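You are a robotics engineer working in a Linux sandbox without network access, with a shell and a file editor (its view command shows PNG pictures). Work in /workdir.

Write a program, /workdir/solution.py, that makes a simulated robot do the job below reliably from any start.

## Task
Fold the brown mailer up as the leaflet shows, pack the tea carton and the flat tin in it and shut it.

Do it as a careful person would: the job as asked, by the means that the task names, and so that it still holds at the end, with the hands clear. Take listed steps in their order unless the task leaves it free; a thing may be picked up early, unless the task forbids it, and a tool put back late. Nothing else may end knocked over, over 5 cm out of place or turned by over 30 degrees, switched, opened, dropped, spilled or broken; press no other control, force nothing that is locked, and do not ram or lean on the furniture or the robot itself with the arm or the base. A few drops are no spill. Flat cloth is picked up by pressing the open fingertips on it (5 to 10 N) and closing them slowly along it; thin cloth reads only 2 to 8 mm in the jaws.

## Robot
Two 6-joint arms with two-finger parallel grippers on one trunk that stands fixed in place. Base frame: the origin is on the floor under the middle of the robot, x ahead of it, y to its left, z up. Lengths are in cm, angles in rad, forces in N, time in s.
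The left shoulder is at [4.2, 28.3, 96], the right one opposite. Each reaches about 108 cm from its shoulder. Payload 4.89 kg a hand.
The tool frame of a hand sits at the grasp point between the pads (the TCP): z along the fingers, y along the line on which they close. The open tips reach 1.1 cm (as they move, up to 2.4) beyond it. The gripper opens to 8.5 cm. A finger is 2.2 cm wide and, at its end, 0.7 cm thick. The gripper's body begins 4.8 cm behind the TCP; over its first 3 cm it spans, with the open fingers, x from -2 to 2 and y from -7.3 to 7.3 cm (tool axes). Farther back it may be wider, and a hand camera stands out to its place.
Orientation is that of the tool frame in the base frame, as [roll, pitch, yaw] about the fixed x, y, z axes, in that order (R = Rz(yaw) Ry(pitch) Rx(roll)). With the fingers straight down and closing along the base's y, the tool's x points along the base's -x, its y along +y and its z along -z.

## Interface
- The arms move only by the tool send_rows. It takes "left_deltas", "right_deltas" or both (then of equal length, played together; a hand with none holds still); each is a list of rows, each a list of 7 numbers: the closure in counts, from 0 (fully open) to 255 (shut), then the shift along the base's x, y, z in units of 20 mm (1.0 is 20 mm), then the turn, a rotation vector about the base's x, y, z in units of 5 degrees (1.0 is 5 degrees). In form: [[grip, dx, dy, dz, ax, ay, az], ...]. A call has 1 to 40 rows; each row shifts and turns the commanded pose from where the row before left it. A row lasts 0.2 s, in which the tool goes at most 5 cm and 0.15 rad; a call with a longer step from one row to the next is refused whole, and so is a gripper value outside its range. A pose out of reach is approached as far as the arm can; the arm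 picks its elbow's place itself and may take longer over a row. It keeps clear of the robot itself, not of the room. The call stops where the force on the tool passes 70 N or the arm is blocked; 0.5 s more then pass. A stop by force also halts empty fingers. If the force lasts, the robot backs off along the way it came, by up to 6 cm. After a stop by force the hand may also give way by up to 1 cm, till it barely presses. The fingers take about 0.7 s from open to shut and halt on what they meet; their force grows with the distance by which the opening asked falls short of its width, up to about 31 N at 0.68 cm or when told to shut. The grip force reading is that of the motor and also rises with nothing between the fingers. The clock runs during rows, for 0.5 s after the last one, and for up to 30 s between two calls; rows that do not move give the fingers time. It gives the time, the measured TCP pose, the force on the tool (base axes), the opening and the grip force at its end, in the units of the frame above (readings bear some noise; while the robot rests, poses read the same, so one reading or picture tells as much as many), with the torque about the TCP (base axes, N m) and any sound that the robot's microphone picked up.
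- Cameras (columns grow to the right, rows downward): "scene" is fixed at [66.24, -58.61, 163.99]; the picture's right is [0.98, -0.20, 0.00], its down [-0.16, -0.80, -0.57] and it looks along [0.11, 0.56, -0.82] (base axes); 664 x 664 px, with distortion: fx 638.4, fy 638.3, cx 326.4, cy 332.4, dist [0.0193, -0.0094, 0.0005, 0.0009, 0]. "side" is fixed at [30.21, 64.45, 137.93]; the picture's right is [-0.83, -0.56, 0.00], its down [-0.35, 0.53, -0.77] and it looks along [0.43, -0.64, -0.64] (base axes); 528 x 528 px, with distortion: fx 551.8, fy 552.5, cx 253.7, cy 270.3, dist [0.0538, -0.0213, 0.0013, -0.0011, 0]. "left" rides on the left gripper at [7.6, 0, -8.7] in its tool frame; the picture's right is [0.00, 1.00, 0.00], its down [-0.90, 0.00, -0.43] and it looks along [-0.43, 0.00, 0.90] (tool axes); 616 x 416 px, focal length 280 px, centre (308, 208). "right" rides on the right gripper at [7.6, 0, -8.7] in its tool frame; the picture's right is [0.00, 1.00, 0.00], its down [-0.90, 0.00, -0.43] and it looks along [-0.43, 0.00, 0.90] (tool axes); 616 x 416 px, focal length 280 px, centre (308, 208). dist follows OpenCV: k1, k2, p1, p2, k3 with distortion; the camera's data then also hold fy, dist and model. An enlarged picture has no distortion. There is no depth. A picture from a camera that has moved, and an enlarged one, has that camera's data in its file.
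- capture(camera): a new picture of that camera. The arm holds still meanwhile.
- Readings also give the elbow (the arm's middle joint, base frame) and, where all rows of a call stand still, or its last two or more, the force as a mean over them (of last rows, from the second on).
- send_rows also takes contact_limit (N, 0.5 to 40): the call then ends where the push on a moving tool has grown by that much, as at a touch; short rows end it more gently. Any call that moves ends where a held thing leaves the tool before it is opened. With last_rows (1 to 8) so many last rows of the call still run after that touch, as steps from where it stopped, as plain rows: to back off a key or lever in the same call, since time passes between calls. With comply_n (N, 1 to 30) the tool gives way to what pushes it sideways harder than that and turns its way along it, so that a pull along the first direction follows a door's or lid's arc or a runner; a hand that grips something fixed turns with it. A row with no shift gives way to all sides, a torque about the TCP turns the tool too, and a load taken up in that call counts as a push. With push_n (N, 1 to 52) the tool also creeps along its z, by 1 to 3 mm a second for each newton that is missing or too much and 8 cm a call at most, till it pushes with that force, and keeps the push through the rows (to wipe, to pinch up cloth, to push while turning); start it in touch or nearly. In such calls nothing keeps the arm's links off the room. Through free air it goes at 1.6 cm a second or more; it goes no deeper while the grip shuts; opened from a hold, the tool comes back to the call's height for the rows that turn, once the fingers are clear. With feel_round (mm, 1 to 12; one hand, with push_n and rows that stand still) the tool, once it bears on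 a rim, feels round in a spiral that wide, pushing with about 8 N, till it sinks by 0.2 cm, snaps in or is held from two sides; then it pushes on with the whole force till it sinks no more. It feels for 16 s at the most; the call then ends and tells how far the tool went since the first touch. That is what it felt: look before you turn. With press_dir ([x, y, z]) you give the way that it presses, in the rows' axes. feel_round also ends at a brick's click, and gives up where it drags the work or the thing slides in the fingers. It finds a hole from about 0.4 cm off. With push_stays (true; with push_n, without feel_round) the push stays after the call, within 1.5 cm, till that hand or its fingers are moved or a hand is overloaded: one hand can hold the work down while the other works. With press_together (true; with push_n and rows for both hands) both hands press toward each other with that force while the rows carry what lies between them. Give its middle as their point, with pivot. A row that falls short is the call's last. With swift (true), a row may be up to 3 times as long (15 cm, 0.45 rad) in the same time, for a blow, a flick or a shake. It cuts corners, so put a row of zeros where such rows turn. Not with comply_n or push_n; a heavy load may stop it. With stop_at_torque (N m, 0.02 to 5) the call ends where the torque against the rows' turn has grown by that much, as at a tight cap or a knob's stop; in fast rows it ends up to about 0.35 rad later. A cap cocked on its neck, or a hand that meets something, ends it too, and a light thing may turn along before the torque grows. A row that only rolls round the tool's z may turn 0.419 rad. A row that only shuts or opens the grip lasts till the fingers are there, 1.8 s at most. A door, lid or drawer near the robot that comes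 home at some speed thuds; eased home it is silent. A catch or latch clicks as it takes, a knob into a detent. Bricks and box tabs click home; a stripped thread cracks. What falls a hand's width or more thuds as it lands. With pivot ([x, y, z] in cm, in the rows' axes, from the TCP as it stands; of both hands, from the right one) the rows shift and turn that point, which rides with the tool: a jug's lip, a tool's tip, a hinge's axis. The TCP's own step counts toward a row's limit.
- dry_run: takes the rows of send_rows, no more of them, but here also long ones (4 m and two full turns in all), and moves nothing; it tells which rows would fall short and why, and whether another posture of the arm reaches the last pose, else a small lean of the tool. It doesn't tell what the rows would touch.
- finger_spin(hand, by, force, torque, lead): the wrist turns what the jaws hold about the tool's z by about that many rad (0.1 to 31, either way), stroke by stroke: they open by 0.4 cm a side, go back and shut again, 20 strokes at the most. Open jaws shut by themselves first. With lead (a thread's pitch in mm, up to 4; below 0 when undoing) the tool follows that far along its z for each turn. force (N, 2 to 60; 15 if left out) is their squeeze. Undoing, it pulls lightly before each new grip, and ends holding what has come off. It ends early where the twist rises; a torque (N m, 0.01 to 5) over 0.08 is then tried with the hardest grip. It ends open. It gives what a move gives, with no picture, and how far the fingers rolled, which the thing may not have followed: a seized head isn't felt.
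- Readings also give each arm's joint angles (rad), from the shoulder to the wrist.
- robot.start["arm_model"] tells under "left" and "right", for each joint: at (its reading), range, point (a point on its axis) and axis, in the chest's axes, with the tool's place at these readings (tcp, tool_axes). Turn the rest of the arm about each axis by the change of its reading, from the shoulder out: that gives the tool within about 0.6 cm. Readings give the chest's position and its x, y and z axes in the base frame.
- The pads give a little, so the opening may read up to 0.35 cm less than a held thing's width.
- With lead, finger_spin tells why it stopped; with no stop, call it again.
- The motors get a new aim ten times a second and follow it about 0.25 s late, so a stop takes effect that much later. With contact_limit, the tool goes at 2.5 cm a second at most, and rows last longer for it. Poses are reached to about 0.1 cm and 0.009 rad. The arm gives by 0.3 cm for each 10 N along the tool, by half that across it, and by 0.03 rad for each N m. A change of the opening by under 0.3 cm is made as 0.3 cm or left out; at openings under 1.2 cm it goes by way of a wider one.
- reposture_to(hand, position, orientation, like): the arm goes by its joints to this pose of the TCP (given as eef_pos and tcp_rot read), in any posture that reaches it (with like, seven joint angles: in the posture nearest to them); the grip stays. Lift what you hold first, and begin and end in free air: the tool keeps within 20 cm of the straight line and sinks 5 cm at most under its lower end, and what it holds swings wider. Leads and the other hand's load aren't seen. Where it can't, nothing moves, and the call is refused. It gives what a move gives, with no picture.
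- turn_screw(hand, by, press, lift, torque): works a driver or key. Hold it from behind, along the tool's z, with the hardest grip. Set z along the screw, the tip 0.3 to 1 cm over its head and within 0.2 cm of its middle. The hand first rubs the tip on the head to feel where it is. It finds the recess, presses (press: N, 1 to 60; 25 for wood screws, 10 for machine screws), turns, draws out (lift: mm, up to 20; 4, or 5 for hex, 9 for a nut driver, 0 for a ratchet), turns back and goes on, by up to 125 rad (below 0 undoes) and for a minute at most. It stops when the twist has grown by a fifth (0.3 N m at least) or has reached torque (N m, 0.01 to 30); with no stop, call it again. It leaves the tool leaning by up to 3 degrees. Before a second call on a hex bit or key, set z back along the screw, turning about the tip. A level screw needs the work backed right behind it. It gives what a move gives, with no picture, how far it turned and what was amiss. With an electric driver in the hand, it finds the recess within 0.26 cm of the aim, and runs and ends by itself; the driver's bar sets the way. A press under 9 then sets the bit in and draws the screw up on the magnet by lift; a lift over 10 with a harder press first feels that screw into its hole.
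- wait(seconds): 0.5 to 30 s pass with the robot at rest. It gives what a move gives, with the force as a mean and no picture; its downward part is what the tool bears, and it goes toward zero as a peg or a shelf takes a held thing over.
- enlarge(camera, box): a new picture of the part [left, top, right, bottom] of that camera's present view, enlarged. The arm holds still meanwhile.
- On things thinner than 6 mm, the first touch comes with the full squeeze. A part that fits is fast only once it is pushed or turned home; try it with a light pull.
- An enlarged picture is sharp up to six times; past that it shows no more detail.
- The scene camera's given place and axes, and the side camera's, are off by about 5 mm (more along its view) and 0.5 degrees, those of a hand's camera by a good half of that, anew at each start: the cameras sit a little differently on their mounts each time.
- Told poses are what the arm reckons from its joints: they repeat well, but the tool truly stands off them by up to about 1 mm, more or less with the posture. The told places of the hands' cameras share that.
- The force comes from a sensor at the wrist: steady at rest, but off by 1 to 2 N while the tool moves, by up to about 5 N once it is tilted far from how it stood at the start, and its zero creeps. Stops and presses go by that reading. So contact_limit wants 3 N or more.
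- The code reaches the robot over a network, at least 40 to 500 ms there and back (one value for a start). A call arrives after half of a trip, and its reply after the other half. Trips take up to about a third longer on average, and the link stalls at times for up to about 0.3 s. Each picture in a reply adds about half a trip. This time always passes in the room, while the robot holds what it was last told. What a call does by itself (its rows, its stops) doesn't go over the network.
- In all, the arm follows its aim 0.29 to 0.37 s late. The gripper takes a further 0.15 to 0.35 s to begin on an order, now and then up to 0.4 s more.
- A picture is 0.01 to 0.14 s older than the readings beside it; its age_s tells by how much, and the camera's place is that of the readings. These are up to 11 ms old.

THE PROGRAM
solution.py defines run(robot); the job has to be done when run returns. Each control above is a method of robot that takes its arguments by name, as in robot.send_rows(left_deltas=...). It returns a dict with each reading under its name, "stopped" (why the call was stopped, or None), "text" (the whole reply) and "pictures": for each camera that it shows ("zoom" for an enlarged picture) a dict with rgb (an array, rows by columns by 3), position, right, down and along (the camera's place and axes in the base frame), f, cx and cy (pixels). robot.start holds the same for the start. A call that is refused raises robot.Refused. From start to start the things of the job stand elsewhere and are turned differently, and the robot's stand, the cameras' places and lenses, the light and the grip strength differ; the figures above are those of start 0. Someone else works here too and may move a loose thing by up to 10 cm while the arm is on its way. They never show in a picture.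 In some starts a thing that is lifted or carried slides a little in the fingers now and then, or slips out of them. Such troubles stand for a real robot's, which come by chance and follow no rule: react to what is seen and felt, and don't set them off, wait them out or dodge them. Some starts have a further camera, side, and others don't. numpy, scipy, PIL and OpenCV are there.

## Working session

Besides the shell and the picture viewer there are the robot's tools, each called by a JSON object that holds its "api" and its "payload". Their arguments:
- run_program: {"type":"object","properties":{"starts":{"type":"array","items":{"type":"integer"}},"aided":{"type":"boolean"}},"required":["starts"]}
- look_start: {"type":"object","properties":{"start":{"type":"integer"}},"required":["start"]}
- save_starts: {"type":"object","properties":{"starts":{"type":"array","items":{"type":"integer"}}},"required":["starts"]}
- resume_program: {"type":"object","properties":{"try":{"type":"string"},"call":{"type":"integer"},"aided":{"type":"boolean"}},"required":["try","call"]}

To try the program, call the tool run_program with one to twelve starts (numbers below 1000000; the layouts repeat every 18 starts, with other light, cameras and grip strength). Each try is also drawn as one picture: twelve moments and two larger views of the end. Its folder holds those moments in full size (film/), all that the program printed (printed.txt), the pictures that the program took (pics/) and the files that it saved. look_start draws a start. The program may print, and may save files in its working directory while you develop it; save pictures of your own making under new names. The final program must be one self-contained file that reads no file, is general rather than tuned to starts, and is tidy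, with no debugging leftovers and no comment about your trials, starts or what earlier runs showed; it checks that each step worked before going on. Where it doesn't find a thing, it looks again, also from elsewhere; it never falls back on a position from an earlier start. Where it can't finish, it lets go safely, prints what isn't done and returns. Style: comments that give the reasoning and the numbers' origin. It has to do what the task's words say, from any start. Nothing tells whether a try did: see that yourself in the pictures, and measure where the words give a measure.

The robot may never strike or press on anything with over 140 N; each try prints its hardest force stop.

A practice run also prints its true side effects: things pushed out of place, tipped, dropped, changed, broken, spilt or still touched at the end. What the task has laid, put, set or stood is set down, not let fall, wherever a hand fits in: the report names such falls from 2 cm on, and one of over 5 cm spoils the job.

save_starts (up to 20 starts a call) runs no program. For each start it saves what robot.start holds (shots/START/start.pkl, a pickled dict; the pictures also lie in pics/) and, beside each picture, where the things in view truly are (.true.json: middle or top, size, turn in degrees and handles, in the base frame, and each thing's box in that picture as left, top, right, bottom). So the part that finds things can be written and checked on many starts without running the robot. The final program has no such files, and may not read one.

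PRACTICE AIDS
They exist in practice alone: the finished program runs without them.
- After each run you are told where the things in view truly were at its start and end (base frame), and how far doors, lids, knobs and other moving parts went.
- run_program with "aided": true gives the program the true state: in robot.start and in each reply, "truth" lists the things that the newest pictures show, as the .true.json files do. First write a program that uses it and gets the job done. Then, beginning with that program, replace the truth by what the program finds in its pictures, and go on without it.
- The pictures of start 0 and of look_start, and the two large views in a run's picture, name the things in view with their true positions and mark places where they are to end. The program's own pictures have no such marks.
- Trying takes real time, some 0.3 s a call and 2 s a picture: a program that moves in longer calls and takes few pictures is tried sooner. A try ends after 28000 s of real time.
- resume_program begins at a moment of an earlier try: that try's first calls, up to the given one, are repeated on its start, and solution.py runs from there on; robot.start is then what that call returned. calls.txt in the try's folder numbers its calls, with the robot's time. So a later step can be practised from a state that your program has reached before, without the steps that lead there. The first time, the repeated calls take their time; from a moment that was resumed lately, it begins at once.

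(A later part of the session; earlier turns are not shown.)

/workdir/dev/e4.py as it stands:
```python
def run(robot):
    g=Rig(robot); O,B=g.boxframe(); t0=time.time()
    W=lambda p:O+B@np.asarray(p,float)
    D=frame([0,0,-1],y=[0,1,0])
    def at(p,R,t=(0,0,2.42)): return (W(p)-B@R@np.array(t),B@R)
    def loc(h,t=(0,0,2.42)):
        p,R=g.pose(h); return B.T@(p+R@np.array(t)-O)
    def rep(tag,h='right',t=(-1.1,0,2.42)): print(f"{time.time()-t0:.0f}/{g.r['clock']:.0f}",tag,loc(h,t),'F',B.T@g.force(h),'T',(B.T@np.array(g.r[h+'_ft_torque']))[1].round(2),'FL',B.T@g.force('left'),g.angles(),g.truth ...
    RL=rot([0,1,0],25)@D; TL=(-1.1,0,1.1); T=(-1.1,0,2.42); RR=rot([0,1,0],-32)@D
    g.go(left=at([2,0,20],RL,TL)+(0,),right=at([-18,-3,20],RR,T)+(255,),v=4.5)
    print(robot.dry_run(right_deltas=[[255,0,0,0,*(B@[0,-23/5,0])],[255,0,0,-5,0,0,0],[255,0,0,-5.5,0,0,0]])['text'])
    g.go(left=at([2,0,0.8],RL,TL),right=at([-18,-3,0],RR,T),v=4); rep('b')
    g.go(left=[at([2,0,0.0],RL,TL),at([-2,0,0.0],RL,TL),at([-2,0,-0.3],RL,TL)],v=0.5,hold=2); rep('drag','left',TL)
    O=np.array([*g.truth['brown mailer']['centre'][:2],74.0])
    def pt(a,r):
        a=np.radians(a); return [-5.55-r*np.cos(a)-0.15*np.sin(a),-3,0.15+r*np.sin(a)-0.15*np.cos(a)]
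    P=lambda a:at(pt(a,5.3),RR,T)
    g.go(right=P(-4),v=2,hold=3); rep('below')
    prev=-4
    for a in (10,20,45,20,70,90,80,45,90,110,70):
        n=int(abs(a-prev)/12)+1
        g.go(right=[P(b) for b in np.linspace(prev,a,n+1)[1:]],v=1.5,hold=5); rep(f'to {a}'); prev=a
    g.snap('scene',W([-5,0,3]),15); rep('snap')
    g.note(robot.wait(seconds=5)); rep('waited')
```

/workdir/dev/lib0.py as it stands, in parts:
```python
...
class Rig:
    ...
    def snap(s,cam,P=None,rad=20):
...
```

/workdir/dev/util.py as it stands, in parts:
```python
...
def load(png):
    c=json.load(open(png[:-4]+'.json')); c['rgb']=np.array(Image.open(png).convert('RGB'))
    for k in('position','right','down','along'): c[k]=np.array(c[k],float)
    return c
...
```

View /workdir/pics/tops.png

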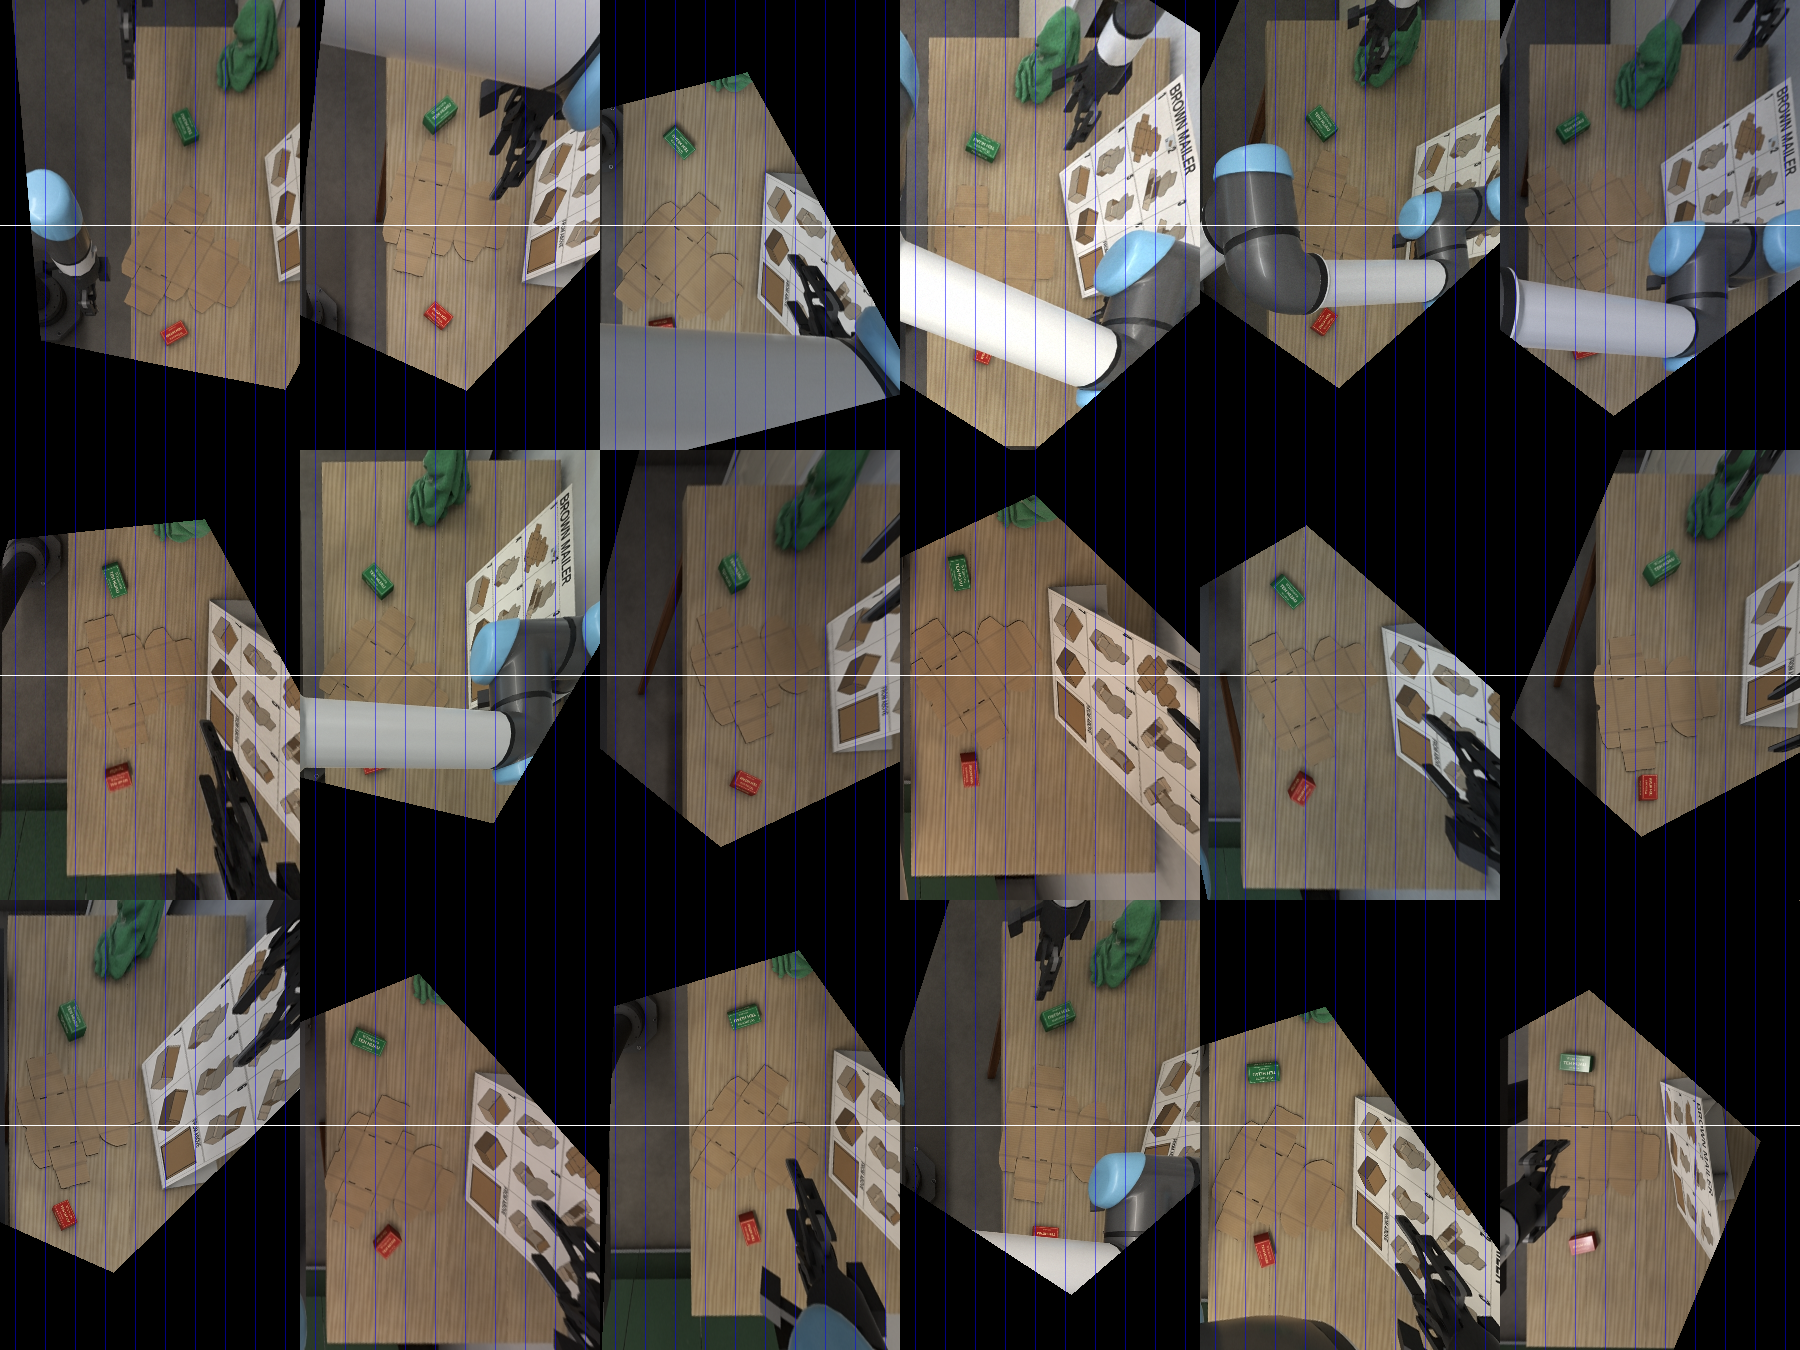

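View /workdir/pics/grip.png

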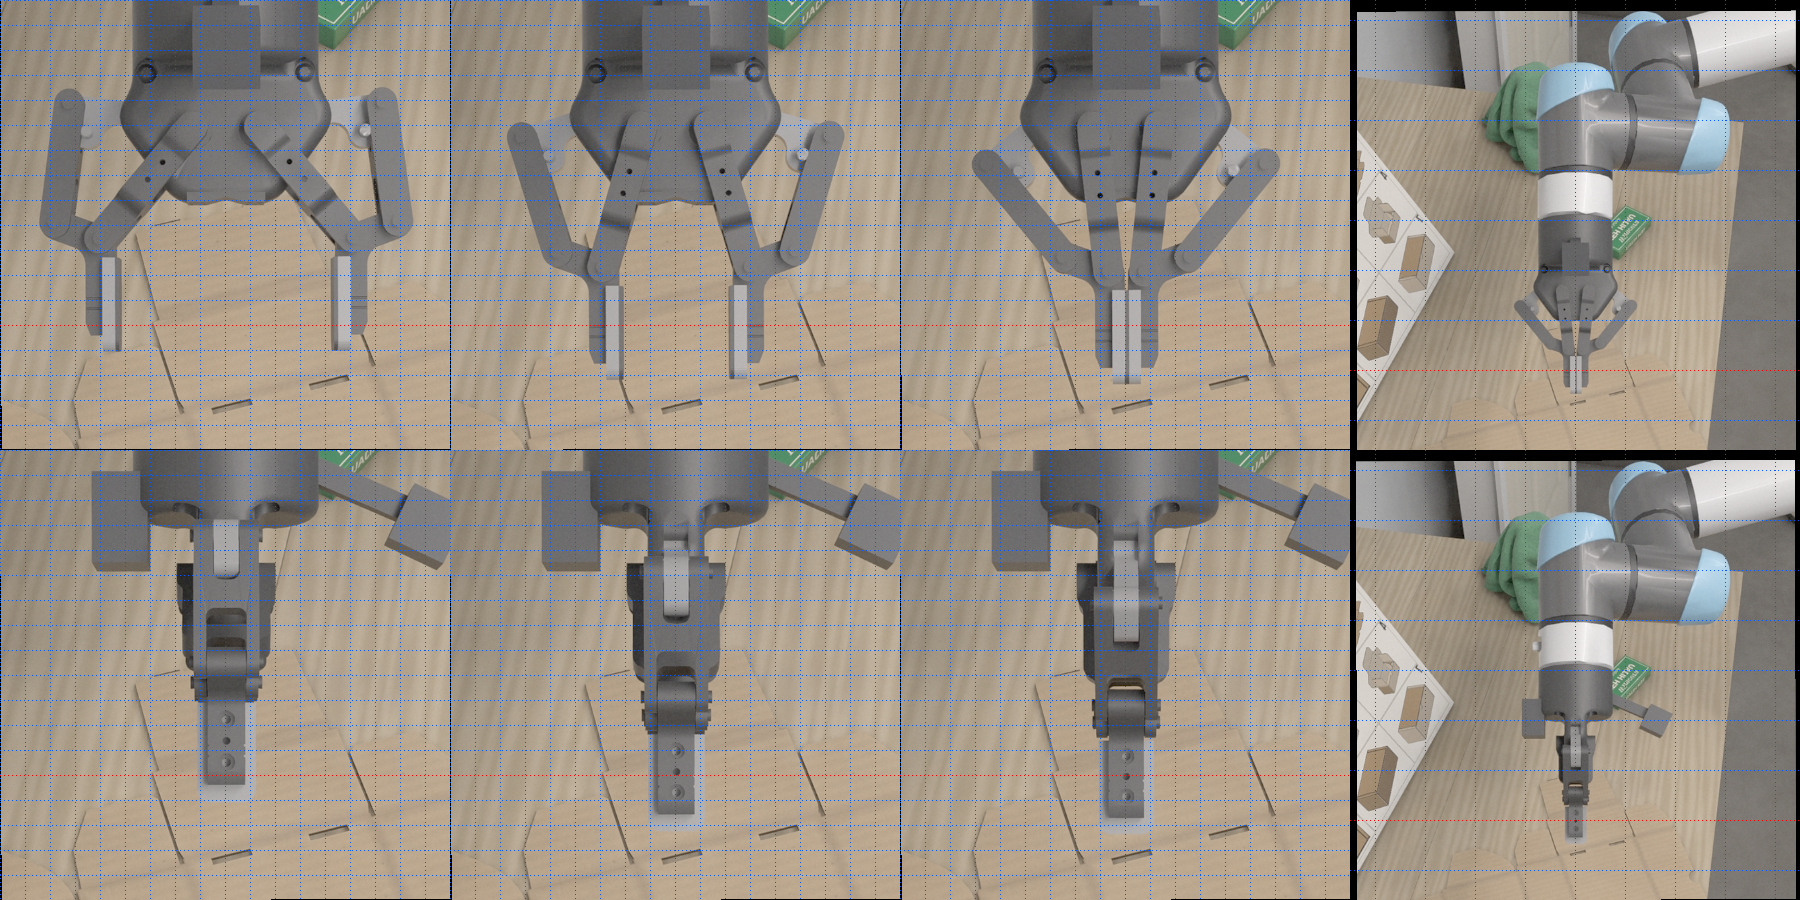

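```bash
cd /workdir; cat runs/009_start11/printed.txt | cut -c1-260; python - <<'E'
import pickle,numpy as np
s=pickle.load(open('shots/11/start.pkl','rb'))
print(s.keys()); 
for h in ('left','right'):
    print(h); m=s['arm_model'][h]
    print(m)
print(s['text'])
for i in range(18):
    s=pickle.load(open(f'shots/{i}/start.pkl','rb')); print(i,s['left_eef_pos'],s['right_eef_pos'],s['left_joint angles'],s['right_joint angles'],list(s['pictures']))
E
```

```text
10/37 free [-10.05  -3.01   2.34] F [0.55 0.33 0.9 ] FL [-7.79  1.32 21.3 ] FW=55 [56.9, -10.2, 74.1] 0
20/40 to 130 [-2.91 -2.98  4.17] F [-1.37  0.3   2.8 ] FL [-7.25  0.84 20.9 ] FW=118 [56.9, -10.2, 74.1] 0
28/42 to 55 [-9.32 -2.98  3.33] F [0.51 0.03 0.7 ] FL [-5.83  0.23 20.  ] FW=61 [57.0, -10.2, 74.1] 0
36/45 to 150 [-1.51 -2.96  2.92] F [-3.1   0.24  6.2 ] FL [-3.39  0.28 19.  ] FW=138 LFE=-7 RFE=-7 [57.0, -10.2, 74.1] 0
44/48 to 70 [-8.36 -3.03  4.2 ] F [ 1.15 -0.47  0.4 ] FL [-3.86  0.55 19.3 ] FW=72 LFE=-1 RFE=-1 [57.0, -10.2, 74.1] 0
52/50 to 172 [-0.97 -2.98  2.26] F [-7.04 -0.51 21.6 ] FL [-2.39  0.24 18.4 ] FW=148 LFE=-32 RFE=-32 [57.0, -10.2, 74.1] 0
63/53 to 80 [-7.52 -2.98  4.66] F [0.11 0.08 1.  ] FL [-3.2   0.26 19.2 ] FW=79 LFE=-12 RFE=-12 [57.0, -10.2, 74.1] 0
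97/64 waited [-7.51 -2.98  4.67] F [-0.07  0.21  0.8 ] FL [-3.39  0.28 19.3 ] FW=79 LFE=-12 RFE=-12 [57.0, -10.2, 74.1] 0
dict_keys(['stopped', 'text', 'clock', 'left_eef_pos', 'left_tcp_rot', 'left_force', 'left_ft_torque', 'left_width', 'left_finger_force', 'left_joint angles', 'left_elbow', 'right_eef_pos', 'right_tcp_rot', 'right_force', 'right_ft_torque', 'right_width', 'right_finger_force', 'right_joint angles', 'right_elbow', 'chest position', 'chest axes', 'pictures', 'arm_model'])
left
{'at': [0.2241, 0.3269, 0.0, 1.57272, 1.90031, 1.57062, 0.22532], 'range': [[-2.96706, 2.96706], [-1.65806, 1.95477], [0.0, 0.0], [0.03491, 2.86234], [-1.15192, 4.76475], [-2.96706, 2.96706], [-3.05433, 3.05433]], 'point': [[6.0, 42.0, 0.0], [2.93, 28.54, 0.0], [2.93, 28.54, 0.0], [19.15, 38.29, 40.25], [55.32, 30.04, 27.59], [52.5, 17.66, 27.59], [62.26, 15.43, 17.6]], 'axis': [[0.0, 0.0, -1.0], [0.2222, 0.975, 0.0], [0.0, 0.0, 0.0], [0.2222, 0.975, 0.0], [-0.2222, -0.975, 0.0], [0.975, -0.2222, 0.0008], [-0.0007, 0.0003, 1.0]], 'slides': [False, False, False, False, False, False, False], 'tcp': [62.27, 15.43, 3.39], 'tool_axes': [[-1.0, -0.0012, -0.0007], [-0.0012, 1.0, -0.0003], [0.0007, -0.0003, -1.0]]}
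right
{'at': [-0.15219, 0.18483, 0.0, 1.61897, 1.80484, 1.57411, -0.15202], 'range': [[-2.96706, 2.96706], [-1.65806, 1.95477], [0.0, 0.0], [0.03491, 2.86234], [-1.15192, 4.76475], [-2.96706, 2.96706], [-3.05433, 3.05433]], 'point': [[6.0, -42.0, 0.0], [8.09, -28.36, 0.0], [8.09, -28.36, 0.0], [13.83, -42.49, 41.78], [51.53, -48.27, 32.72], [53.45, -35.72, 32.72], [63.34, -37.27, 22.74]], 'axis': [[0.0, 0.0, 1.0], [0.1516, 0.9884, 0.0], [0.0, 0.0, 0.0], [0.1516, 0.9884, 0.0], [-0.1516, -0.9884, 0.0], [-0.9884, 0.1516, -0.0011], [0.0006, -0.0034, -1.0]], 'slides': [False, False, False, False, False, False, False], 'tcp': [63.35, -37.32, 8.53], 'tool_axes': [[-1.0, 0.0002, -0.0006], [0.0002, 1.0, -0.0034], [0.0006, -0.0034, -1.0]]}
clock: 0.0
left_eef_pos: [62.25, 15.45, 99.4]
left_tcp_rot: [-3.142, 0.0, -3.14]
left_force: [0.0, 0.0, 0.0]
left_ft_torque: [0.0, 0.0, 0.0]
left_width: 8.53
left_finger_force: 0.1
left_joint angles: [0.223, 0.326, 0.0, 1.573, 1.901, 1.571, 0.225]
left_elbow: [19.09, 38.3, 136.19]
right_eef_pos: [63.35, -37.29, 104.52]
right_tcp_rot: [-3.138, 0.0, 3.141]
right_force: [0.0, 0.0, 0.0]
right_ft_torque: [0.0, 0.0, 0.0]
right_width: 8.53
right_finger_force: 0.0
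right_joint angles: [-0.152, 0.185, 0.0, 1.62, 1.805, 1.574, -0.152]
right_elbow: [13.79, -42.53, 137.79]
chest position: [0.0, 0.01, 96.0]
chest axes: [[1.0, 0.0004, 0.0], [-0.0004, 1.0, 0.0], [0.0, 0.0, 1.0]]
0 [60.54, 21.16, 102.29] [51.89, -32.59, 99.91] [0.134, 0.218, 0.0, 1.637, 1.855, 1.571, 0.134] [-0.089, -0.038, 0.0, 1.984, 1.946, 1.571, -0.086] ['scene', 'right', 'left', 'side']
1 [55.72, 29.32, 107.98] [60.11, -14.49, 102.61] [-0.014, 0.019, 0.0, 1.712, 1.733, 1.571, -0.016] [0.248, 0.271, 0.0, 1.562, 1.833, 1.571, 0.248] ['scene', 'right', 'left', 'side']
2 [59.05, 14.87, 107.49] [49.93, -34.13, 104.45] [0.246, 0.22, 0.0, 1.499, 1.719, 1.571, 0.246] [-0.127, -0.129, 0.0, 1.944, 1.815, 1.571, -0.127] ['scene', 'right', 'left', 'side']
3 [55.45, 7.81, 99.7] [57.2, -44.49, 107.58] [0.38, 0.278, 0.0, 1.63, 1.908, 1.571, 0.379] [-0.314, 0.019, 0.0, 1.723, 1.744, 1.571, -0.314] ['scene', 'right', 'left', 'side']
4 [56.76, 29.7, 99.89] [67.17, -21.23, 99.54] [-0.023, 0.093, 0.0, 1.85, 1.944, 1.569, -0.023] [0.119, 0.38, 0.0, 1.494, 1.874, 1.569, 0.117] ['scene', 'right', 'left', 'side']
5 [68.26, 30.13, 102.83] [51.55, -30.15, 101.12] [-0.024, 0.332, 0.0, 1.477, 1.808, 1.571, -0.024] [-0.035, -0.042, 0.0, 1.955, 1.913, 1.571, -0.033] ['scene', 'right', 'left', 'side']
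6 [66.2, 25.33, 107.73] [59.58, -33.61, 105.17] [0.054, 0.29, 0.0, 1.405, 1.693, 1.571, 0.054] [-0.094, 0.101, 0.0, 1.698, 1.801, 1.571, -0.096] ['scene', 'right', 'left', 'side']
7 [70.49, 39.41, 104.27] [67.03, -26.42, 102.71] [-0.169, 0.353, 0.0, 1.408, 1.761, 1.571, -0.169] [0.035, 0.323, 0.0, 1.491, 1.813, 1.571, 0.037] ['scene', 'right', 'left', 'side']
8 [53.48, 16.84, 108.23] [52.67, -19.17, 107.76] [0.236, 0.077, 0.0, 1.646, 1.724, 1.571, 0.236] [0.194, 0.037, 0.0, 1.702, 1.738, 1.571, 0.194] ['scene', 'right', 'left', 'side']
9 [68.16, 29.87, 101.67] [59.11, -26.99, 105.2] [-0.021, 0.337, 0.0, 1.497, 1.834, 1.571, -0.021] [0.031, 0.126, 0.0, 1.672, 1.798, 1.573, 0.03] ['scene', 'right', 'left', 'side']
10 [53.73, 15.91, 104.63] [70.45, -38.57, 101.93] [0.251, 0.11, 0.0, 1.703, 1.815, 1.571, 0.251] [-0.155, 0.365, 0.0, 1.452, 1.817, 1.571, -0.155] ['scene', 'right', 'left', 'side']
11 [62.25, 15.45, 99.4] [63.35, -37.29, 104.52] [0.223, 0.326, 0.0, 1.573, 1.901, 1.571, 0.225] [-0.152, 0.185, 0.0, 1.62, 1.805, 1.574, -0.152] ['scene', 'right', 'left', 'side']
12 [63.43, 29.78, 105.21] [53.33, -17.28, 106.63] [-0.021, 0.209, 0.0, 1.571, 1.78, 1.571, -0.021] [0.229, 0.075, 0.0, 1.689, 1.765, 1.571, 0.229] ['scene', 'right', 'left', 'side']
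13 [54.57, 12.82, 108.23] [62.06, -41.12, 105.1] [0.302, 0.148, 0.0, 1.566, 1.714, 1.571, 0.302] [-0.225, 0.147, 0.0, 1.649, 1.796, 1.571, -0.227] ['scene', 'right', 'left', 'side']
14 [62.22, 21.9, 107.62] [63.33, -24.19, 105.38] [0.117, 0.223, 0.0, 1.492, 1.716, 1.571, 0.117] [0.077, 0.241, 0.0, 1.527, 1.766, 1.571, 0.075] ['scene', 'right', 'left', 'side']
15 [51.82, 21.38, 101.65] [67.69, -32.83, 101.41] [0.154, 0.031, 0.0, 1.868, 1.899, 1.571, 0.154] [-0.07, 0.316, 0.0, 1.532, 1.85, 1.571, -0.07] ['scene', 'right', 'left', 'side']
16 [56.04, 0.44, 102.85] [55.03, -46.38, 106.64] [0.485, 0.372, 0.0, 1.419, 1.791, 1.571, 0.487] [-0.365, -0.026, 0.0, 1.794, 1.77, 1.571, -0.363] ['scene', 'right', 'left', 'side']
17 [55.8, 5.12, 106.63] [63.36, -47.78, 102.02] [0.419, 0.281, 0.0, 1.443, 1.723, 1.571, 0.421] [-0.335, 0.202, 0.0, 1.663, 1.866, 1.571, -0.335] ['scene', 'right', 'left', 'side']
```

```bash
mkdir -p /workdir/dev/out; cd /workdir/dev; cat > sim.py <<'E'
"""Local replica: blank, items, two compliant grippers; same send_rows interface."""
import numpy as np, mujoco, pickle, json, cv2, time
from scipy.spatial.transform import Rotation as Rot
from scipy.spatial import ConvexHull
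H=('left','right'); TZ=74.0
def mir(p): return [(u,-v) for u,v in p]
def box(u0,u1,v0,v1): return [(u0,v0),(u1,v0),(u1,v1),(u0,v1)]
def panels():
    P={}
    base=[box(-5.55,5.53,-8.15,8.15)]
    for s in(1,-1):
        base+=[box(-5.55,5.53,s*8.6,s*9.09)]+[box(a,b,s*8.15,s*8.6) for a,b in((-5.55,-4.05),(-1.75,1.75),(4.05,5.53))]
    P['base']=(None,None,None,base,0)
    P['front wall']=('base',(-5.55,0),(0,1),[box(-11.8,-5.55,1,8.75),box(-11.8,-5.55,-8.75,-1),box(-10.8,-5.55,-1,1)],17.5)
    P['back wall']=('base',(5.53,0),(0,-1),[box(5.53,11.84,-8.75,8.75)],17.5)
    P['lid']=('back wall',(11.84,0),(0,-1),[box(11.84,22.6,-7.95,7.95)],15.9)
    P['tuck flap']=('lid',(22.6,0),(0,-1),[[(22.6,-7.45),(26.2,-7.45),(27.2,-7.15),(27.9,-6.45),(28.2,-5.4),(28.2,5.4),(27.9,6.45),(27.2,7.15),(26.2,7.45),(22.6,7.45)]],14.9)
    ear=[(0,.3),(0,6.05),(2.6,5.85),(5.05,4.5),(5.05,.65),(4.7,.3)]
    for n,s in(('left',1),('right',-1)):
        f=(lambda p:p) if s>0 else mir
        P[n+' front ear']=('front wall',(0,s*8.74),(s,0),[f([(-5.55-h,8.74+l) for l,h in ear])],5.75)
        P[n+' back ear']=('back wall',(0,s*8.74),(s,0),[f([(5.53+h,8.74+l) for l,h in ear])],5.75)
        P[n+' outer wall']=('base',(0,s*9.09),(s,0),[f([(-5.55,9.09),(5.53,9.09),(5.65,9.5),(5.65,15.37),(-5.65,15.37),(-5.65,9.5)])],11.1)
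        P[n+' wall top']=(n+' outer wall',(0,s*15.37),(s,0),[f(box(-5.2,5.2,15.37,16.06))],10.4)
        tabs=[f([(k*1.85,22),(k*3.95,22),(k*3.75,22.3),(k*2.05,22.3)]) for k in(1,-1)]
        P[n+' inner wall']=(n+' wall top',(0,s*16.06),(s,0),[f([(-5.2,16.06),(5.2,16.06),(5,22),(-5,22)])]+tabs,10.4)
        P[n+' lid wing']=('lid',(0,s*7.95),(s,0),[f([(12.1,7.95),(12.6,9.6),(14,11.2),(16.5,13.2),(20.1,13.2),(21.9,7.95)])],9.8)
    return P
PAN=panels()
S=lambda a,k=0.01:' '.join('%.6g'%(x*k) for x in np.ravel(a))
def circ(y,z,r,n=8): return [(y+r*np.cos(a),z+r*np.sin(a)) for a in np.arange(n)*2*np.pi/n]
def prism(yz,x): return [(s*x,y,z) for y,z in yz for s in(1,-1)]
def cyl(r,z0,z1,n=14): return [(r*np.cos(a),r*np.sin(a),z) for a in np.arange(n)*2*np.pi/n for z in(z0,z1)]
def cube(c,h,R=np.eye(3)): return [tuple(np.array(c)+R@(np.array([i,j,k])*h)) for i in(1,-1) for j in(1,-1) for k in(1,-1)]
CR=np.array([[0.9,0,0.43],[0,1,0],[-0.43,0,0.9]]).T
GM=dict(base=cyl(3.75,-1,3.8)+prism([(4.2,5.5),(-4.2,5.5),(1.8,9.0),(-1.8,9.0),(3.6,7),(-3.6,7)],1.5),
  wrist=cyl(3.9,-14,-1), driver=prism(circ(0,0,.7)+circ(3.15,-.37,.6),.5), coupler=prism(circ(0,0,.6)+circ(.61,4.72,.6),1.35),
  spring=prism(circ(0,0,.6)+circ(3.7,4.4,.6),1.9),
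  follower=prism(circ(0,0,.6)+circ(-1.8,.65,.6),1.3)+prism([(-1.25,3.7),(-1.42,4.45),(-1.8,4.45)],.75),
  small=cube((-4.2,0,3.64),np.array([1.1,1.35,2.0])), cam=cube((7.6+.43*1.6,0,5.14-.9*1.6),np.array([1.4,2.1,1.4]),Rot.from_euler('y',-25.5,degrees=True).as_matrix()),
  brk=[(x,y,z+d) for x,z in((3.5,1.3),(7.3,3.1)) for y in(1,-1) for d in(.4,-.4)])
def xml(lay,mu):
    A=[];mesh=lambda n,v:A.append(f'<mesh name="{n}" vertex="{S(v)}"/>')
    for n,v in GM.items(): mesh('g'+n,v)
    def panel(n,org):
        par,pt,ax,polys,L=PAN[n]; k=n.replace(' ','_')
        o=np.array(pt if pt else (0,0),float)
        if par is None:
            q=Rot.from_euler('z',lay['yaw'],degrees=True).as_quat()[[3,0,1,2]]
            s=f'<body name="{k}" pos="{S([*lay["xy"],TZ+.15])}" quat="{S(q,1)}"><joint type="free" armature="0.00002"/>'
        else:
            s=f'<body name="{k}" pos="{S([*(o-org),0])}"><joint name="{k}" axis="{ax[0]} {ax[1]} 0" armature="0.00004" damping="0.003" frictionloss="{0.0007*L}" stiffness="1"/>'
        for i,p in enumerate(polys):
            p=np.array(p)-o
            if len(p)==4 and len(set(p[:,0].round(3)))==2 and len(set(p[:,1].round(3)))==2:
                s+=f'<geom class="card" type="box" pos="{S([*p.mean(0),0])}" size="{S([*np.ptp(p,axis=0)/2,.15])}"/>'
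            else:
                mesh(f'{k}{i}',[(a,b,z) for a,b in p for z in(-.15,.15)]); s+=f'<geom class="card" type="mesh" mesh="{k}{i}"/>'
        for c in PAN:
            if PAN[c][0]==n: s+=panel(c,o)
        return s+'</body>'
    B=panel('base',None); EQ='';EX='';AC='';TE=''
    for n,(xy,yaw,size,m) in lay['items'].items():
        q=Rot.from_euler('z',yaw,degrees=True).as_quat()[[3,0,1,2]]
        B+=f'<body name="{n}" pos="{S([*xy,TZ+size[2]/2])}" quat="{S(q,1)}"><joint type="free"/><geom type="box" size="{S(np.array(size)/2)}" mass="{m}" rgba="{"0.1 0.6 0.2 1" if n[0]=="t" else "0.8 0.1 0.1 1"}" contype="1" conaffinity="7"/></body>'
    for h,ct,ca,col in(('left',2,1,'.3 .35 .6 1'),('right',4,1,'.55 .3 .3 1')):
        g=lambda m:f'<geom type="mesh" mesh="g{m}" mass="0" contype="{ct}" conaffinity="{ca}" rgba="{col}" friction="0.6" priority="1"/>'
        I=lambda m,p,d:f'<inertial mass="{m}" pos="{p}" diaginertia="{d} {d} {d}"/>'
        F=''
        for f,q in(('a','1 0 0 0'),('b','0 0 0 1')):
            k=h+f; s=1 if f=='a' else -1
            pad=''.join(f'<geom type="box" pos="0 -0.0026 {z}" size="0.011 0.004 0.009375" mass="0" friction="{fr}" priority="1" contype="{ct}" conaffinity="{ca}" rgba=".8 .8 .8 1"/>' for z,fr in((0.028125,mu['pad']),(0.009375,mu['pad']-.1)))
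            F+=f'''<body name="{k}d" pos="0 {s*0.0306011} 0.054904" quat="{q}" gravcomp="1">{I(.009,'0 .0177 .001',2e-6)}<joint name="{k}d" axis="1 0 0" range="0 0.8" armature="0.005" damping="0.1" solimplimit="0.95 0.99 0.001" solreflimit="0.005 1"/>{g('driver')}
            <body name="{k}c" pos="0 0.0315 -0.0037">{I(.014,'0 .003 .023',4e-6)}<joint axis="1 0 0" range="-1.57 0" armature="0.001" solimplimit="0.95 0.99 0.001" solreflimit="0.005 1"/>{g('coupler')}</body></body>
            <body name="{k}s" pos="0 {s*0.0132} 0.0609" quat="{q}">{I(.022,'0 .018 .021',8e-6)}<joint axis="1 0 0" range="-0.2967 0.8" armature="0.001" stiffness="0.05" springref="2.62" damping="0.00125"/>{g('spring')}
            <body name="{k}f" pos="0 0.055 0.0375">{I(.0125,'0 -.011 .0125',2.5e-6)}<joint axis="1 0 0" range="-0.872664 0.872664" armature="0.001" pos="0 -0.018 0.0065" solimplimit="0.95 0.99 0.001" solreflimit="0.005 1"/>{g('follower')}
            <body name="{k}p" pos="0 -0.0189 0.01352">{I(.0035,'0 -.0025 .0185',4e-7)}{pad}</body></body></body>'''
            EQ+=f'<connect anchor="0 0 0" body1="{k}f" body2="{k}c" solimp="0.95 0.99 0.001" solref="0.005 1"/>'
        EQ+=f'<joint joint1="{h}ad" joint2="{h}bd" solimp="0.95 0.99 0.001" solref="0.005 1"/>'
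        TE+=f'<fixed name="{h}"><joint joint="{h}ad" coef="0.5"/><joint joint="{h}bd" coef="0.5"/></fixed>'
        AC+=f'<general name="{h}" tendon="{h}" biastype="affine" forcerange="-3.6 3.6" gainprm="60 0 0" biasprm="0 -60 -3"/>'
        J=''.join(f'<joint name="{h}t{i}" type="slide" axis="{a}" stiffness="{k}" damping="250"/>' for i,(a,k) in enumerate((('1 0 0',6667),('0 1 0',6667),('0 0 1',3333))))
        J+=''.join(f'<joint axis="{a}" stiffness="33" damping="1.5" armature="0.01"/>' for a in('1 0 0','0 1 0','0 0 1'))
        B+=f'''<body name="{h}car" pos="0 0 2" gravcomp="1"><joint name="{h}car" type="free"/>{I(1e5,'0 0 0',1e4)}
        <body name="{h}" gravcomp="1">{J}{I(1,'0 0 0',.002)}<body name="{h}base" pos="0 0 -0.1384">{I(.001,'0 0 0',1e-6)}{''.join(g(m) for m in('base','wrist','small','cam','brk'))}{F}</body></body></body>'''
    e=lay['edge']
    B+=f'<geom name="table" type="box" pos="{S([e+40,0,TZ-2])}" size="{S([40,75,2])}" friction="{mu["table"]}" contype="1" conaffinity="7" rgba=".75 .7 .6 1"/>'
    return f'''<mujoco><compiler angle="radian"/><option timestep="0.001" integrator="implicitfast" cone="elliptic" impratio="10" iterations="30" tolerance="1e-7"><flag multiccd="enable"/></option>
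    <default><geom solref="0.003 1" solimp="0.97 0.998 0.0003" friction="0.3"/><default class="card"><geom density="200" contype="1" conaffinity="7" friction="{mu['card']}" rgba=".7 .5 .3 1"/></default></default>
    <asset>{''.join(A)}</asset><worldbody>{B}</worldbody><tendon>{TE}</tendon><equality>{EQ}</equality><actuator>{AC}</actuator></mujoco>'''
def layout(n):
    s=pickle.load(open(f'/workdir/shots/{n%18}/start.pkl','rb')); T={}
    import glob
    for f in glob.glob(f'/workdir/shots/{n%18}/pics/*.true.json'):
        for t in json.load(open(f))['things']: T[t['name']]=t
    m=T['brown mailer']
    it={}
    for k,nm,size,ms,side in(('tea','tea carton',(10,5.4,2),.04,1),('flat','flat tin',(8,5,1.9),.06,-1)):
        t=T.get(nm); it[k]=(t['centre'][:2],t['yaw'],t['size'],ms) if t else ([m['centre'][0],m['centre'][1]+side*32],0,size,ms)
    return dict(xy=m['centre'][:2],yaw=m['yaw']+90,edge=m['centre'][0]-15,items=it,start=s)
class Refused(Exception): pass
class Sim:
    Refused=Refused
    def __init__(s,n=11,keep=.56,stiff=1.0,card=.45,table=.5,pad=.8,lay=None,arms=True):
        s.lay=layout(n); s.lay.update(lay or {})
        s.m=m=mujoco.MjModel.from_xml_string(xml(s.lay,dict(card=card,table=table,pad=pad))); s.d=d=mujoco.MjData(m)
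        s.names=[n for n in PAN if PAN[n][0]]; s.jid=np.array([m.joint(n.replace(' ','_')).id for n in s.names]); s.qa=m.jnt_qposadr[s.jid]
        s.My=np.array([PAN[n][4] for n in s.names])*0.0108*stiff; s.keep=keep; s.hi=np.full(len(s.names),np.radians(10)); s.lo=-s.hi.copy()
        s.cmd={};s.car={};s.goal={};s.gq={h:0.0 for h in H}; s.log=[]; s.maxf=0; s.film=[]; s.watch=None; s.warn=set(); s.gnext={h:[] for h in H}
        for h in H:
            st=s.lay['start']; p=np.array(st[h+'_eef_pos']); R=Rot.from_euler('xyz',st[h+'_tcp_rot'])
            j=m.joint(h+'car'); s.car[h]=(j.qposadr[0],j.dofadr[0]); a=s.car[h][0]
            d.qpos[a:a+3]=p/100; d.qpos[a+3:a+7]=R.as_quat()[[3,0,1,2]]; s.cmd[h]=(p,R); s.goal[h]=0.0
        s.arms=None
        if arms:
            from arms import Arms
            s.arms=Arms(s.lay['start'])
        s.crease(); s.run(20); s.start=s.reply(); s.start['arm_model']=s.lay['start']['arm_model']
    def save(s): return pickle.dumps((s.d.qpos.copy(),s.d.qvel.copy(),s.d.time,s.hi,s.lo,s.cmd,s.goal,s.gq,s.arms and s.arms.q))
    def load(s,b):
        q,v,s.d.time,s.hi,s.lo,s.cmd,s.goal,s.gq,aq=pickle.loads(b); s.d.qpos[:]=q; s.d.qvel[:]=v
        if s.arms and aq: s.arms.q=aq
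        s.crease(); mujoco.mj_forward(s.m,s.d); am=s.start['arm_model']; s.start=s.reply(); s.start['arm_model']=am
    def crease(s):
        th=s.d.qpos[s.qa]; y=np.radians(10); s.hi=np.maximum(s.hi,th); s.lo=np.minimum(s.lo,th)
        z=s.keep*((s.hi-y)+(s.lo+y))+np.radians(3)*0
        span=np.where(th>=z,s.hi-z,np.where(s.hi>2*y,s.hi-z,z-s.lo))
        s.m.qpos_spring[s.qa]=z; s.m.jnt_stiffness[s.jid]=s.My/np.maximum(span,y*.8)
    def carpose(s,h):
        a=s.car[h][0]; q=s.d.qpos; return q[a:a+3]*100,Rot.from_quat(q[a+3:a+7][[1,2,3,0]])
    def aim(s,h,p,R,T):
        c,Rc=s.carpose(h); b=s.car[h][1]; s.d.qvel[b:b+3]=(p-c)/100/T; s.d.qvel[b+3:b+6]=(Rc.inv()*R).as_rotvec()/T
    def run(s,n,chk=None):
        for i in range(n):
            for k,h in enumerate(H):
                while s.gnext[h] and s.gnext[h][0][0]<=s.d.time: s.goal[h]=s.gnext[h].pop(0)[1]
                s.gq[h]+=np.clip(s.goal[h]-s.gq[h],-.0115,.0115); s.d.ctrl[k]=s.gq[h]
            mujoco.mj_step(s.m,s.d,10); s.crease()
            if chk and i%2 and chk(): return True
        if s.watch: s.watch(s)
    def force(s,h):
        a=s.car[h][0]+7; return s.d.body(h+'car').xmat.reshape(3,3)@(s.d.qpos[a:a+3]*[6667,6667,3333])
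    def torque(s,h):
        a=s.car[h][0]+10; return s.d.body(h+'car').xmat.reshape(3,3)@(s.d.qpos[a:a+3]*33)
    def width(s,h):
        R=s.d.body(h).xmat.reshape(3,3); f=lambda k:s.d.body(h+k+'p').xpos+s.d.body(h+k+'p').xmat.reshape(3,3)@[0,-.0066,.028]
        return max(0,100*(f('a')-f('b'))@R[:,1])
    def angles(s): return dict(zip(s.names,np.degrees(s.d.qpos[s.qa])))
    def reply(s,stopped=None,text=''):
        r=dict(stopped=stopped,text=text,clock=s.d.time,pictures={})
        for k,h in enumerate(H):
            b=s.d.body(h); r[h+'_eef_pos']=list((b.xpos*100).round(2)); r[h+'_tcp_rot']=list(Rot.from_matrix(b.xmat.reshape(3,3)).as_euler('xyz').round(3))
            r[h+'_force']=list(s.force(h).round(2)); r[h+'_ft_torque']=list(s.torque(h).round(2)); r[h+'_width']=round(s.width(h),2); r[h+'_finger_force']=abs(s.d.actuator_force[k])/3.6*31
            r[h+'_joint angles']=list(s.arms.q7(h)) if s.arms else [0]*7
        T=[]
        for n,b in(('brown mailer','base'),('tea carton','tea'),('flat tin','flat')):
            b=s.d.body(b); R=b.xmat.reshape(3,3); y=np.degrees(np.arctan2(R[1,0],R[0,0]))
            T.append(dict(name=n,centre=list(b.xpos*100),yaw=y-90*(n[0]=='b'),tilt=np.degrees(np.arccos(min(1,R[2,2])))))
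        for n,a in s.angles().items():
            j=s.d.joint(n.replace(' ','_')); T.append(dict(name='brown mailer '+n,now=a,pivot=list(j.xanchor*100),axis=list(j.xaxis)))
        r['truth']=T; return r
    def q_of(s,g):
        if g>=255: return 0.87
        w=8.5*(1-g/255); return np.radians(40.06)-np.arcsin((w/2-.55)/5.75)
    def send_rows(s,left_deltas=None,right_deltas=None,contact_limit=None,**kw):
        assert not kw,kw
        rows={h:np.array(r,float) for h,r in zip(H,(left_deltas,right_deltas)) if r is not None}; N=len(next(iter(rows.values())))
        for r in rows.values():
            if not 1<=N<=40 or len(r)!=N or np.linalg.norm(r[:,1:4],axis=1).max()>2.5001 or np.linalg.norm(r[:,4:],axis=1).max()>1.72: raise Refused('row too long')
        f0={h:s.force(h) for h in H}; stop=None; text=''
        for i in range(N):
            T=.2; new=dict(s.cmd); mov={}
            for h,r in rows.items():
                p,R=s.cmd[h]; new[h]=(p+r[i,1:4]*2,Rot.from_rotvec(np.radians(r[i,4:]*5))*R); L=np.linalg.norm(r[i,1:4])*2
                q=s.q_of(r[i,0]); last=s.gnext[h][-1][1] if s.gnext[h] else s.goal[h]
                if q!=last:
                    s.gnext[h].append((s.d.time,q))
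                    if not r[i,1:].any(): T=max(T,abs(q-last)/1.15+.1)
                if L>1e-6: mov[h]=r[i,1:4]*2/L
                if contact_limit: T=max(T,L/2.5)
            if s.arms:
                for w in s.arms.step({h:(p,R.as_matrix()) for h,(p,R) in new.items()},{h:s.width(h) for h in H}):
                    if w[0] not in s.warn: s.warn.add(w[0]); print('  !! ARMS t=%.1f'%s.d.time,w)
            n=int(round(T/.01))
            for h in H: s.aim(h,*new[h],n*.01)
            def chk():
                for h in H:
                    f=s.force(h); a=np.linalg.norm(f); s.maxf=max(s.maxf,a)
                    if a>70 or contact_limit and h in mov and -(f-f0[h])@mov[h]>contact_limit: return True
            if s.run(n,chk):
                stop='contact'; s.cmd={h:s.carpose(h) for h in H}
                for h in mov: s.cmd[h]=(s.cmd[h][0]+(s.force(h)-f0[h])/50*.7,s.cmd[h][1])
                break
            s.cmd=new
        for h in H: s.aim(h,*s.cmd[h],.1)
        s.run(10)
        for h in H: s.aim(h,*s.cmd[h],.4)
        s.run(40); return s.reply(stop,text)
    def wait(s,seconds):
        for h in H: s.aim(h,*s.cmd[h],min(seconds,1))
        s.run(int(min(seconds,1)*100)); return s.reply()
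    def contacts(s,least=.2):
        o={}; f=np.zeros(6)
        for i,c in enumerate(s.d.contact):
            mujoco.mj_contactForce(s.m,s.d,i,f); k=tuple(s.m.body(s.m.geom_bodyid[g]).name for g in c.geom); o[k]=o.get(k,0)+f[0]
        return {k:round(v,1) for k,v in o.items() if v>least}
    def solids(s):
        m,d=s.m,s.d
        if not hasattr(s,'hulls'):
            s.hulls=[]
            for g in range(m.ngeom):
                if m.geom_type[g]==7: k=m.geom_dataid[g]; V=m.mesh_vert[m.mesh_vertadr[k]:m.mesh_vertadr[k]+m.mesh_vertnum[k]].astype(float)
                else: V=np.array(cube((0,0,0),m.geom_size[g]))
                s.hulls.append(faces(V*100))
        return [([(P@d.geom_xmat[g].reshape(3,3).T+d.geom_xpos[g]*100) for P in F],m.geom_rgba[g,:3],m.geom(g).name=='table') for g,F in enumerate(s.hulls)]
    def draw(s,az=-40,el=25,rad=20,c=None,n=400,label=''):
        b=s.d.body('base'); B=b.xmat.reshape(3,3); yaw=np.arctan2(B[1,0],B[0,0]); C=b.xpos*100+Rot.from_euler('z',yaw).apply(c if c is not None else (0,0,7))
        return render(s.solids(),C,yaw+np.radians(az),np.radians(el),rad,n,label)
def faces(V):
    hull=ConvexHull(V); out=[]; seen=[]
    for e in hull.equations:
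        if any(np.allclose(e,k,atol=1e-3) for k in seen): continue
        seen.append(e); P=V[np.abs(V@e[:3]+e[3])<2e-3]; c=P.mean(0); a=P[0]-c; b=np.cross(e[:3],a)
        out.append(P[np.argsort(np.arctan2((P-c)@b,(P-c)@a))])
    return out
def render(solids,C,az,el,rad,n,label=''):
    f=np.array([np.cos(az)*np.cos(el),np.sin(az)*np.cos(el),-np.sin(el)]); r=np.array([np.sin(az),-np.cos(az),0]); M=np.array([r,np.cross(f,r),f]); k=n/2/rad
    im=np.full((n,n,3),235,np.uint8); Z=np.full((n,n),1e9,np.float32); ID=np.zeros((n,n),np.int32); Lg=np.array([-.3,-.6,-.74]); fid=0
    for F,col,tab in solids:
        for P in F:
            Q=(P-C)@M.T; N=np.cross(Q[1]-Q[0],Q[2]-Q[0]); N/=np.linalg.norm(N)+1e-12
            if N[2]>-1e-3: continue
            p=Q[:,:2]*k+n/2; x0,y0=np.maximum(p.min(0).astype(int),0); x1,y1=np.minimum(p.max(0).astype(int)+2,n)
            if x1<=x0 or y1<=y0: continue
            mk=np.zeros((y1-y0,x1-x0),np.uint8); cv2.fillConvexPoly(mk,((p-[x0,y0])*16).astype(np.int32),1,8,4)
            xs=(np.arange(x0,x1)-n/2)/k; ys=(np.arange(y0,y1)-n/2)/k
            z=np.clip((N@Q[0]-N[0]*xs[None]-N[1]*ys[:,None])/N[2],Q[:,2].min(),Q[:,2].max()); w=(mk>0)&(z<Z[y0:y1,x0:x1]); fid+=1
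            Z[y0:y1,x0:x1][w]=z[w]; ID[y0:y1,x0:x1][w]=fid; im[y0:y1,x0:x1][w]=np.clip(255*col*(.6+.6*max(0,N@Lg)),0,255)
    e=(ID!=np.roll(ID,1,0))|(ID!=np.roll(ID,1,1)); im[e]=im[e]*.6
    cv2.putText(im,label,(3,14),0,.45,(0,0,255),1); return im
def sheet(ims,path,cols=4):
    ims=list(ims)+[ims[0]*0]*(-len(ims)%cols); cv2.imwrite(path,np.vstack([np.hstack(ims[i:i+cols]) for i in range(0,len(ims),cols)])[...,::-1])
E
cat > t1.py <<'E'
from sim import *
exec(open('lib0.py').read())
t=time.time(); s=Sim(11,arms=False); print(time.time()-t)
src=open('e4.py').read().replace("    print(robot.dry_run","    #").replace("g.snap(","0 and g.snap(")
exec(src); run(s)
print(time.time()-t,s.d.time,s.contacts())
sheet([s.draw(),s.draw(90,5),s.draw(0,89)],'out/a.png',3)
E
python t1.py | cut -c1-200
```

```text
0.05274486541748047
TEXT ['']
TEXT ['']
1/4 b [-17.99  -3.     0.  ] F [ 0.    0.   -1.03] T -0.02 FL [ 0.    0.   -1.03]  [np.float64(58.89999976765472), np.float64(-9.799998007412565), np.float64(74.1499978817044)] -82.99999296031572 0.0
TEXT ['']
1/7 drag [-1.96  0.01  0.05] F [-1.93  0.08 11.92] T -0.04 FL [-1.93  0.08 11.92]  [np.float64(55.433341545148274), np.float64(-10.249002065586682), np.float64(74.14976014164282)] -82.94113077961494 0
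TEXT ['']
SHORT right [-1.16 -0.11  0.22] [0, 0, 0, 0, 0, 0, 0]
2/8 below [-12.05  -2.99  -0.22] F [-64.07   1.88  -9.32] T 1.15 FL [-1.94 -0.11  8.8 ]  [np.float64(55.53362594266349), np.float64(-10.230546341180824), np.float64(74.14987017800803)] -82.96180402879
TEXT ['']
STOP contact
2/9 to 10 [-12.05  -2.99  -0.22] F [-64.88   1.94  -9.41] T 1.16 FL [-1.77 -0.13  7.95]  [np.float64(55.57791478911348), np.float64(-10.222305446955996), np.float64(74.14955924297041)] -82.97623976986
TEXT ['']
STOP contact
2/9 to 20 [-12.05  -2.99  -0.22] F [-65.01   2.   -10.49] T 1.19 FL [-1.59 -0.03  7.23]  [np.float64(55.60514133769281), np.float64(-10.206379378142056), np.float64(74.1499020286055)] -82.998334364562
TEXT ['']
STOP contact
2/10 to 45 [-12.05  -2.99  -0.21] F [-65.02   2.07 -11.42] T 1.21 FL [-1.3  -0.03  6.52]  [np.float64(55.651116575653646), np.float64(-10.198011279416516), np.float64(74.14963054517946)] -82.991873780
TEXT ['']
STOP contact
2/10 to 20 [-12.05  -2.99  -0.2 ] F [-65.09   2.14 -12.62] T 1.24 FL [-1.15 -0.04  6.22]  [np.float64(55.6854217343823), np.float64(-10.1841080005592), np.float64(74.14974299998218)] -83.0154198534494
TEXT ['']
STOP contact
2/11 to 70 [-12.05  -2.99  -0.18] F [-65.1    2.21 -13.55] T 1.26 FL [-0.94 -0.03  5.89]  [np.float64(55.7287730729342), np.float64(-10.176413346713927), np.float64(74.14967969572544)] -83.04323627563
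TEXT ['']
STOP contact
2/12 to 90 [-12.05  -2.98  -0.18] F [-65.44   2.27 -14.27] T 1.28 FL [-0.77 -0.05  5.69]  [np.float64(55.76694882012014), np.float64(-10.16963078055466), np.float64(74.14942254849716)] -83.01558313474
TEXT ['']
STOP contact
3/12 to 80 [-12.05  -2.98  -0.17] F [-65.78   2.32 -14.97] T 1.3 FL [-0.64 -0.01  5.48]  [np.float64(55.79125345091924), np.float64(-10.15879585852148), np.float64(74.1492412967791)] -83.0392360196014
TEXT ['']
STOP contact
3/13 to 45 [-12.05  -2.97  -0.16] F [-66.03   2.37 -15.84] T 1.31 FL [-0.56 -0.03  5.29]  [np.float64(55.82056067500349), np.float64(-10.13862877302603), np.float64(74.1521522576066)] -83.082376426815
TEXT ['']
STOP contact
3/13 to 90 [-12.05  -2.97  -0.15] F [-66.23   2.35 -16.9 ] T 1.34 FL [-0.53 -0.02  5.29]  [np.float64(55.84261203374753), np.float64(-10.12909300436864), np.float64(74.15009871129024)] -83.10489026394
TEXT ['']
STOP contact
3/14 to 110 [-12.05  -2.97  -0.14] F [-66.73   2.3  -17.26] T 1.36 FL [-0.45 -0.    5.15]  [np.float64(55.87275119929218), np.float64(-10.130748343760537), np.float64(74.14967033085603)] -83.068181266
TEXT ['']
STOP contact
3/14 to 70 [-12.05  -2.97  -0.13] F [-67.23   2.26 -17.61] T 1.37 FL [-0.42 -0.01  5.11]  [np.float64(55.88379587359225), np.float64(-10.11379700556239), np.float64(74.14943918690479)] -83.05044038467
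3/14 snap [-12.05  -2.97  -0.13] F [-67.23   2.26 -17.61] T 1.37 FL [-0.42 -0.01  5.11]  [np.float64(55.88379587359225), np.float64(-10.11379700556239), np.float64(74.14943918690479)] -83.050440384679
3/15 waited [-12.05  -2.97  -0.1 ] F [-65.4    2.12 -16.2 ] T 1.32 FL [-0.35  0.01  5.06]  [np.float64(55.93513741439956), np.float64(-10.105417968342687), np.float64(74.1498965533756)] -83.0855719275
3.419442892074585 15.11999999999706 {('world', 'base'): np.float64(4.7), ('world', 'front_wall'): np.float64(0.8), ('world', 'back_wall'): np.float64(0.5), ('world', 'right_outer_wall'): np.float64(0.
```

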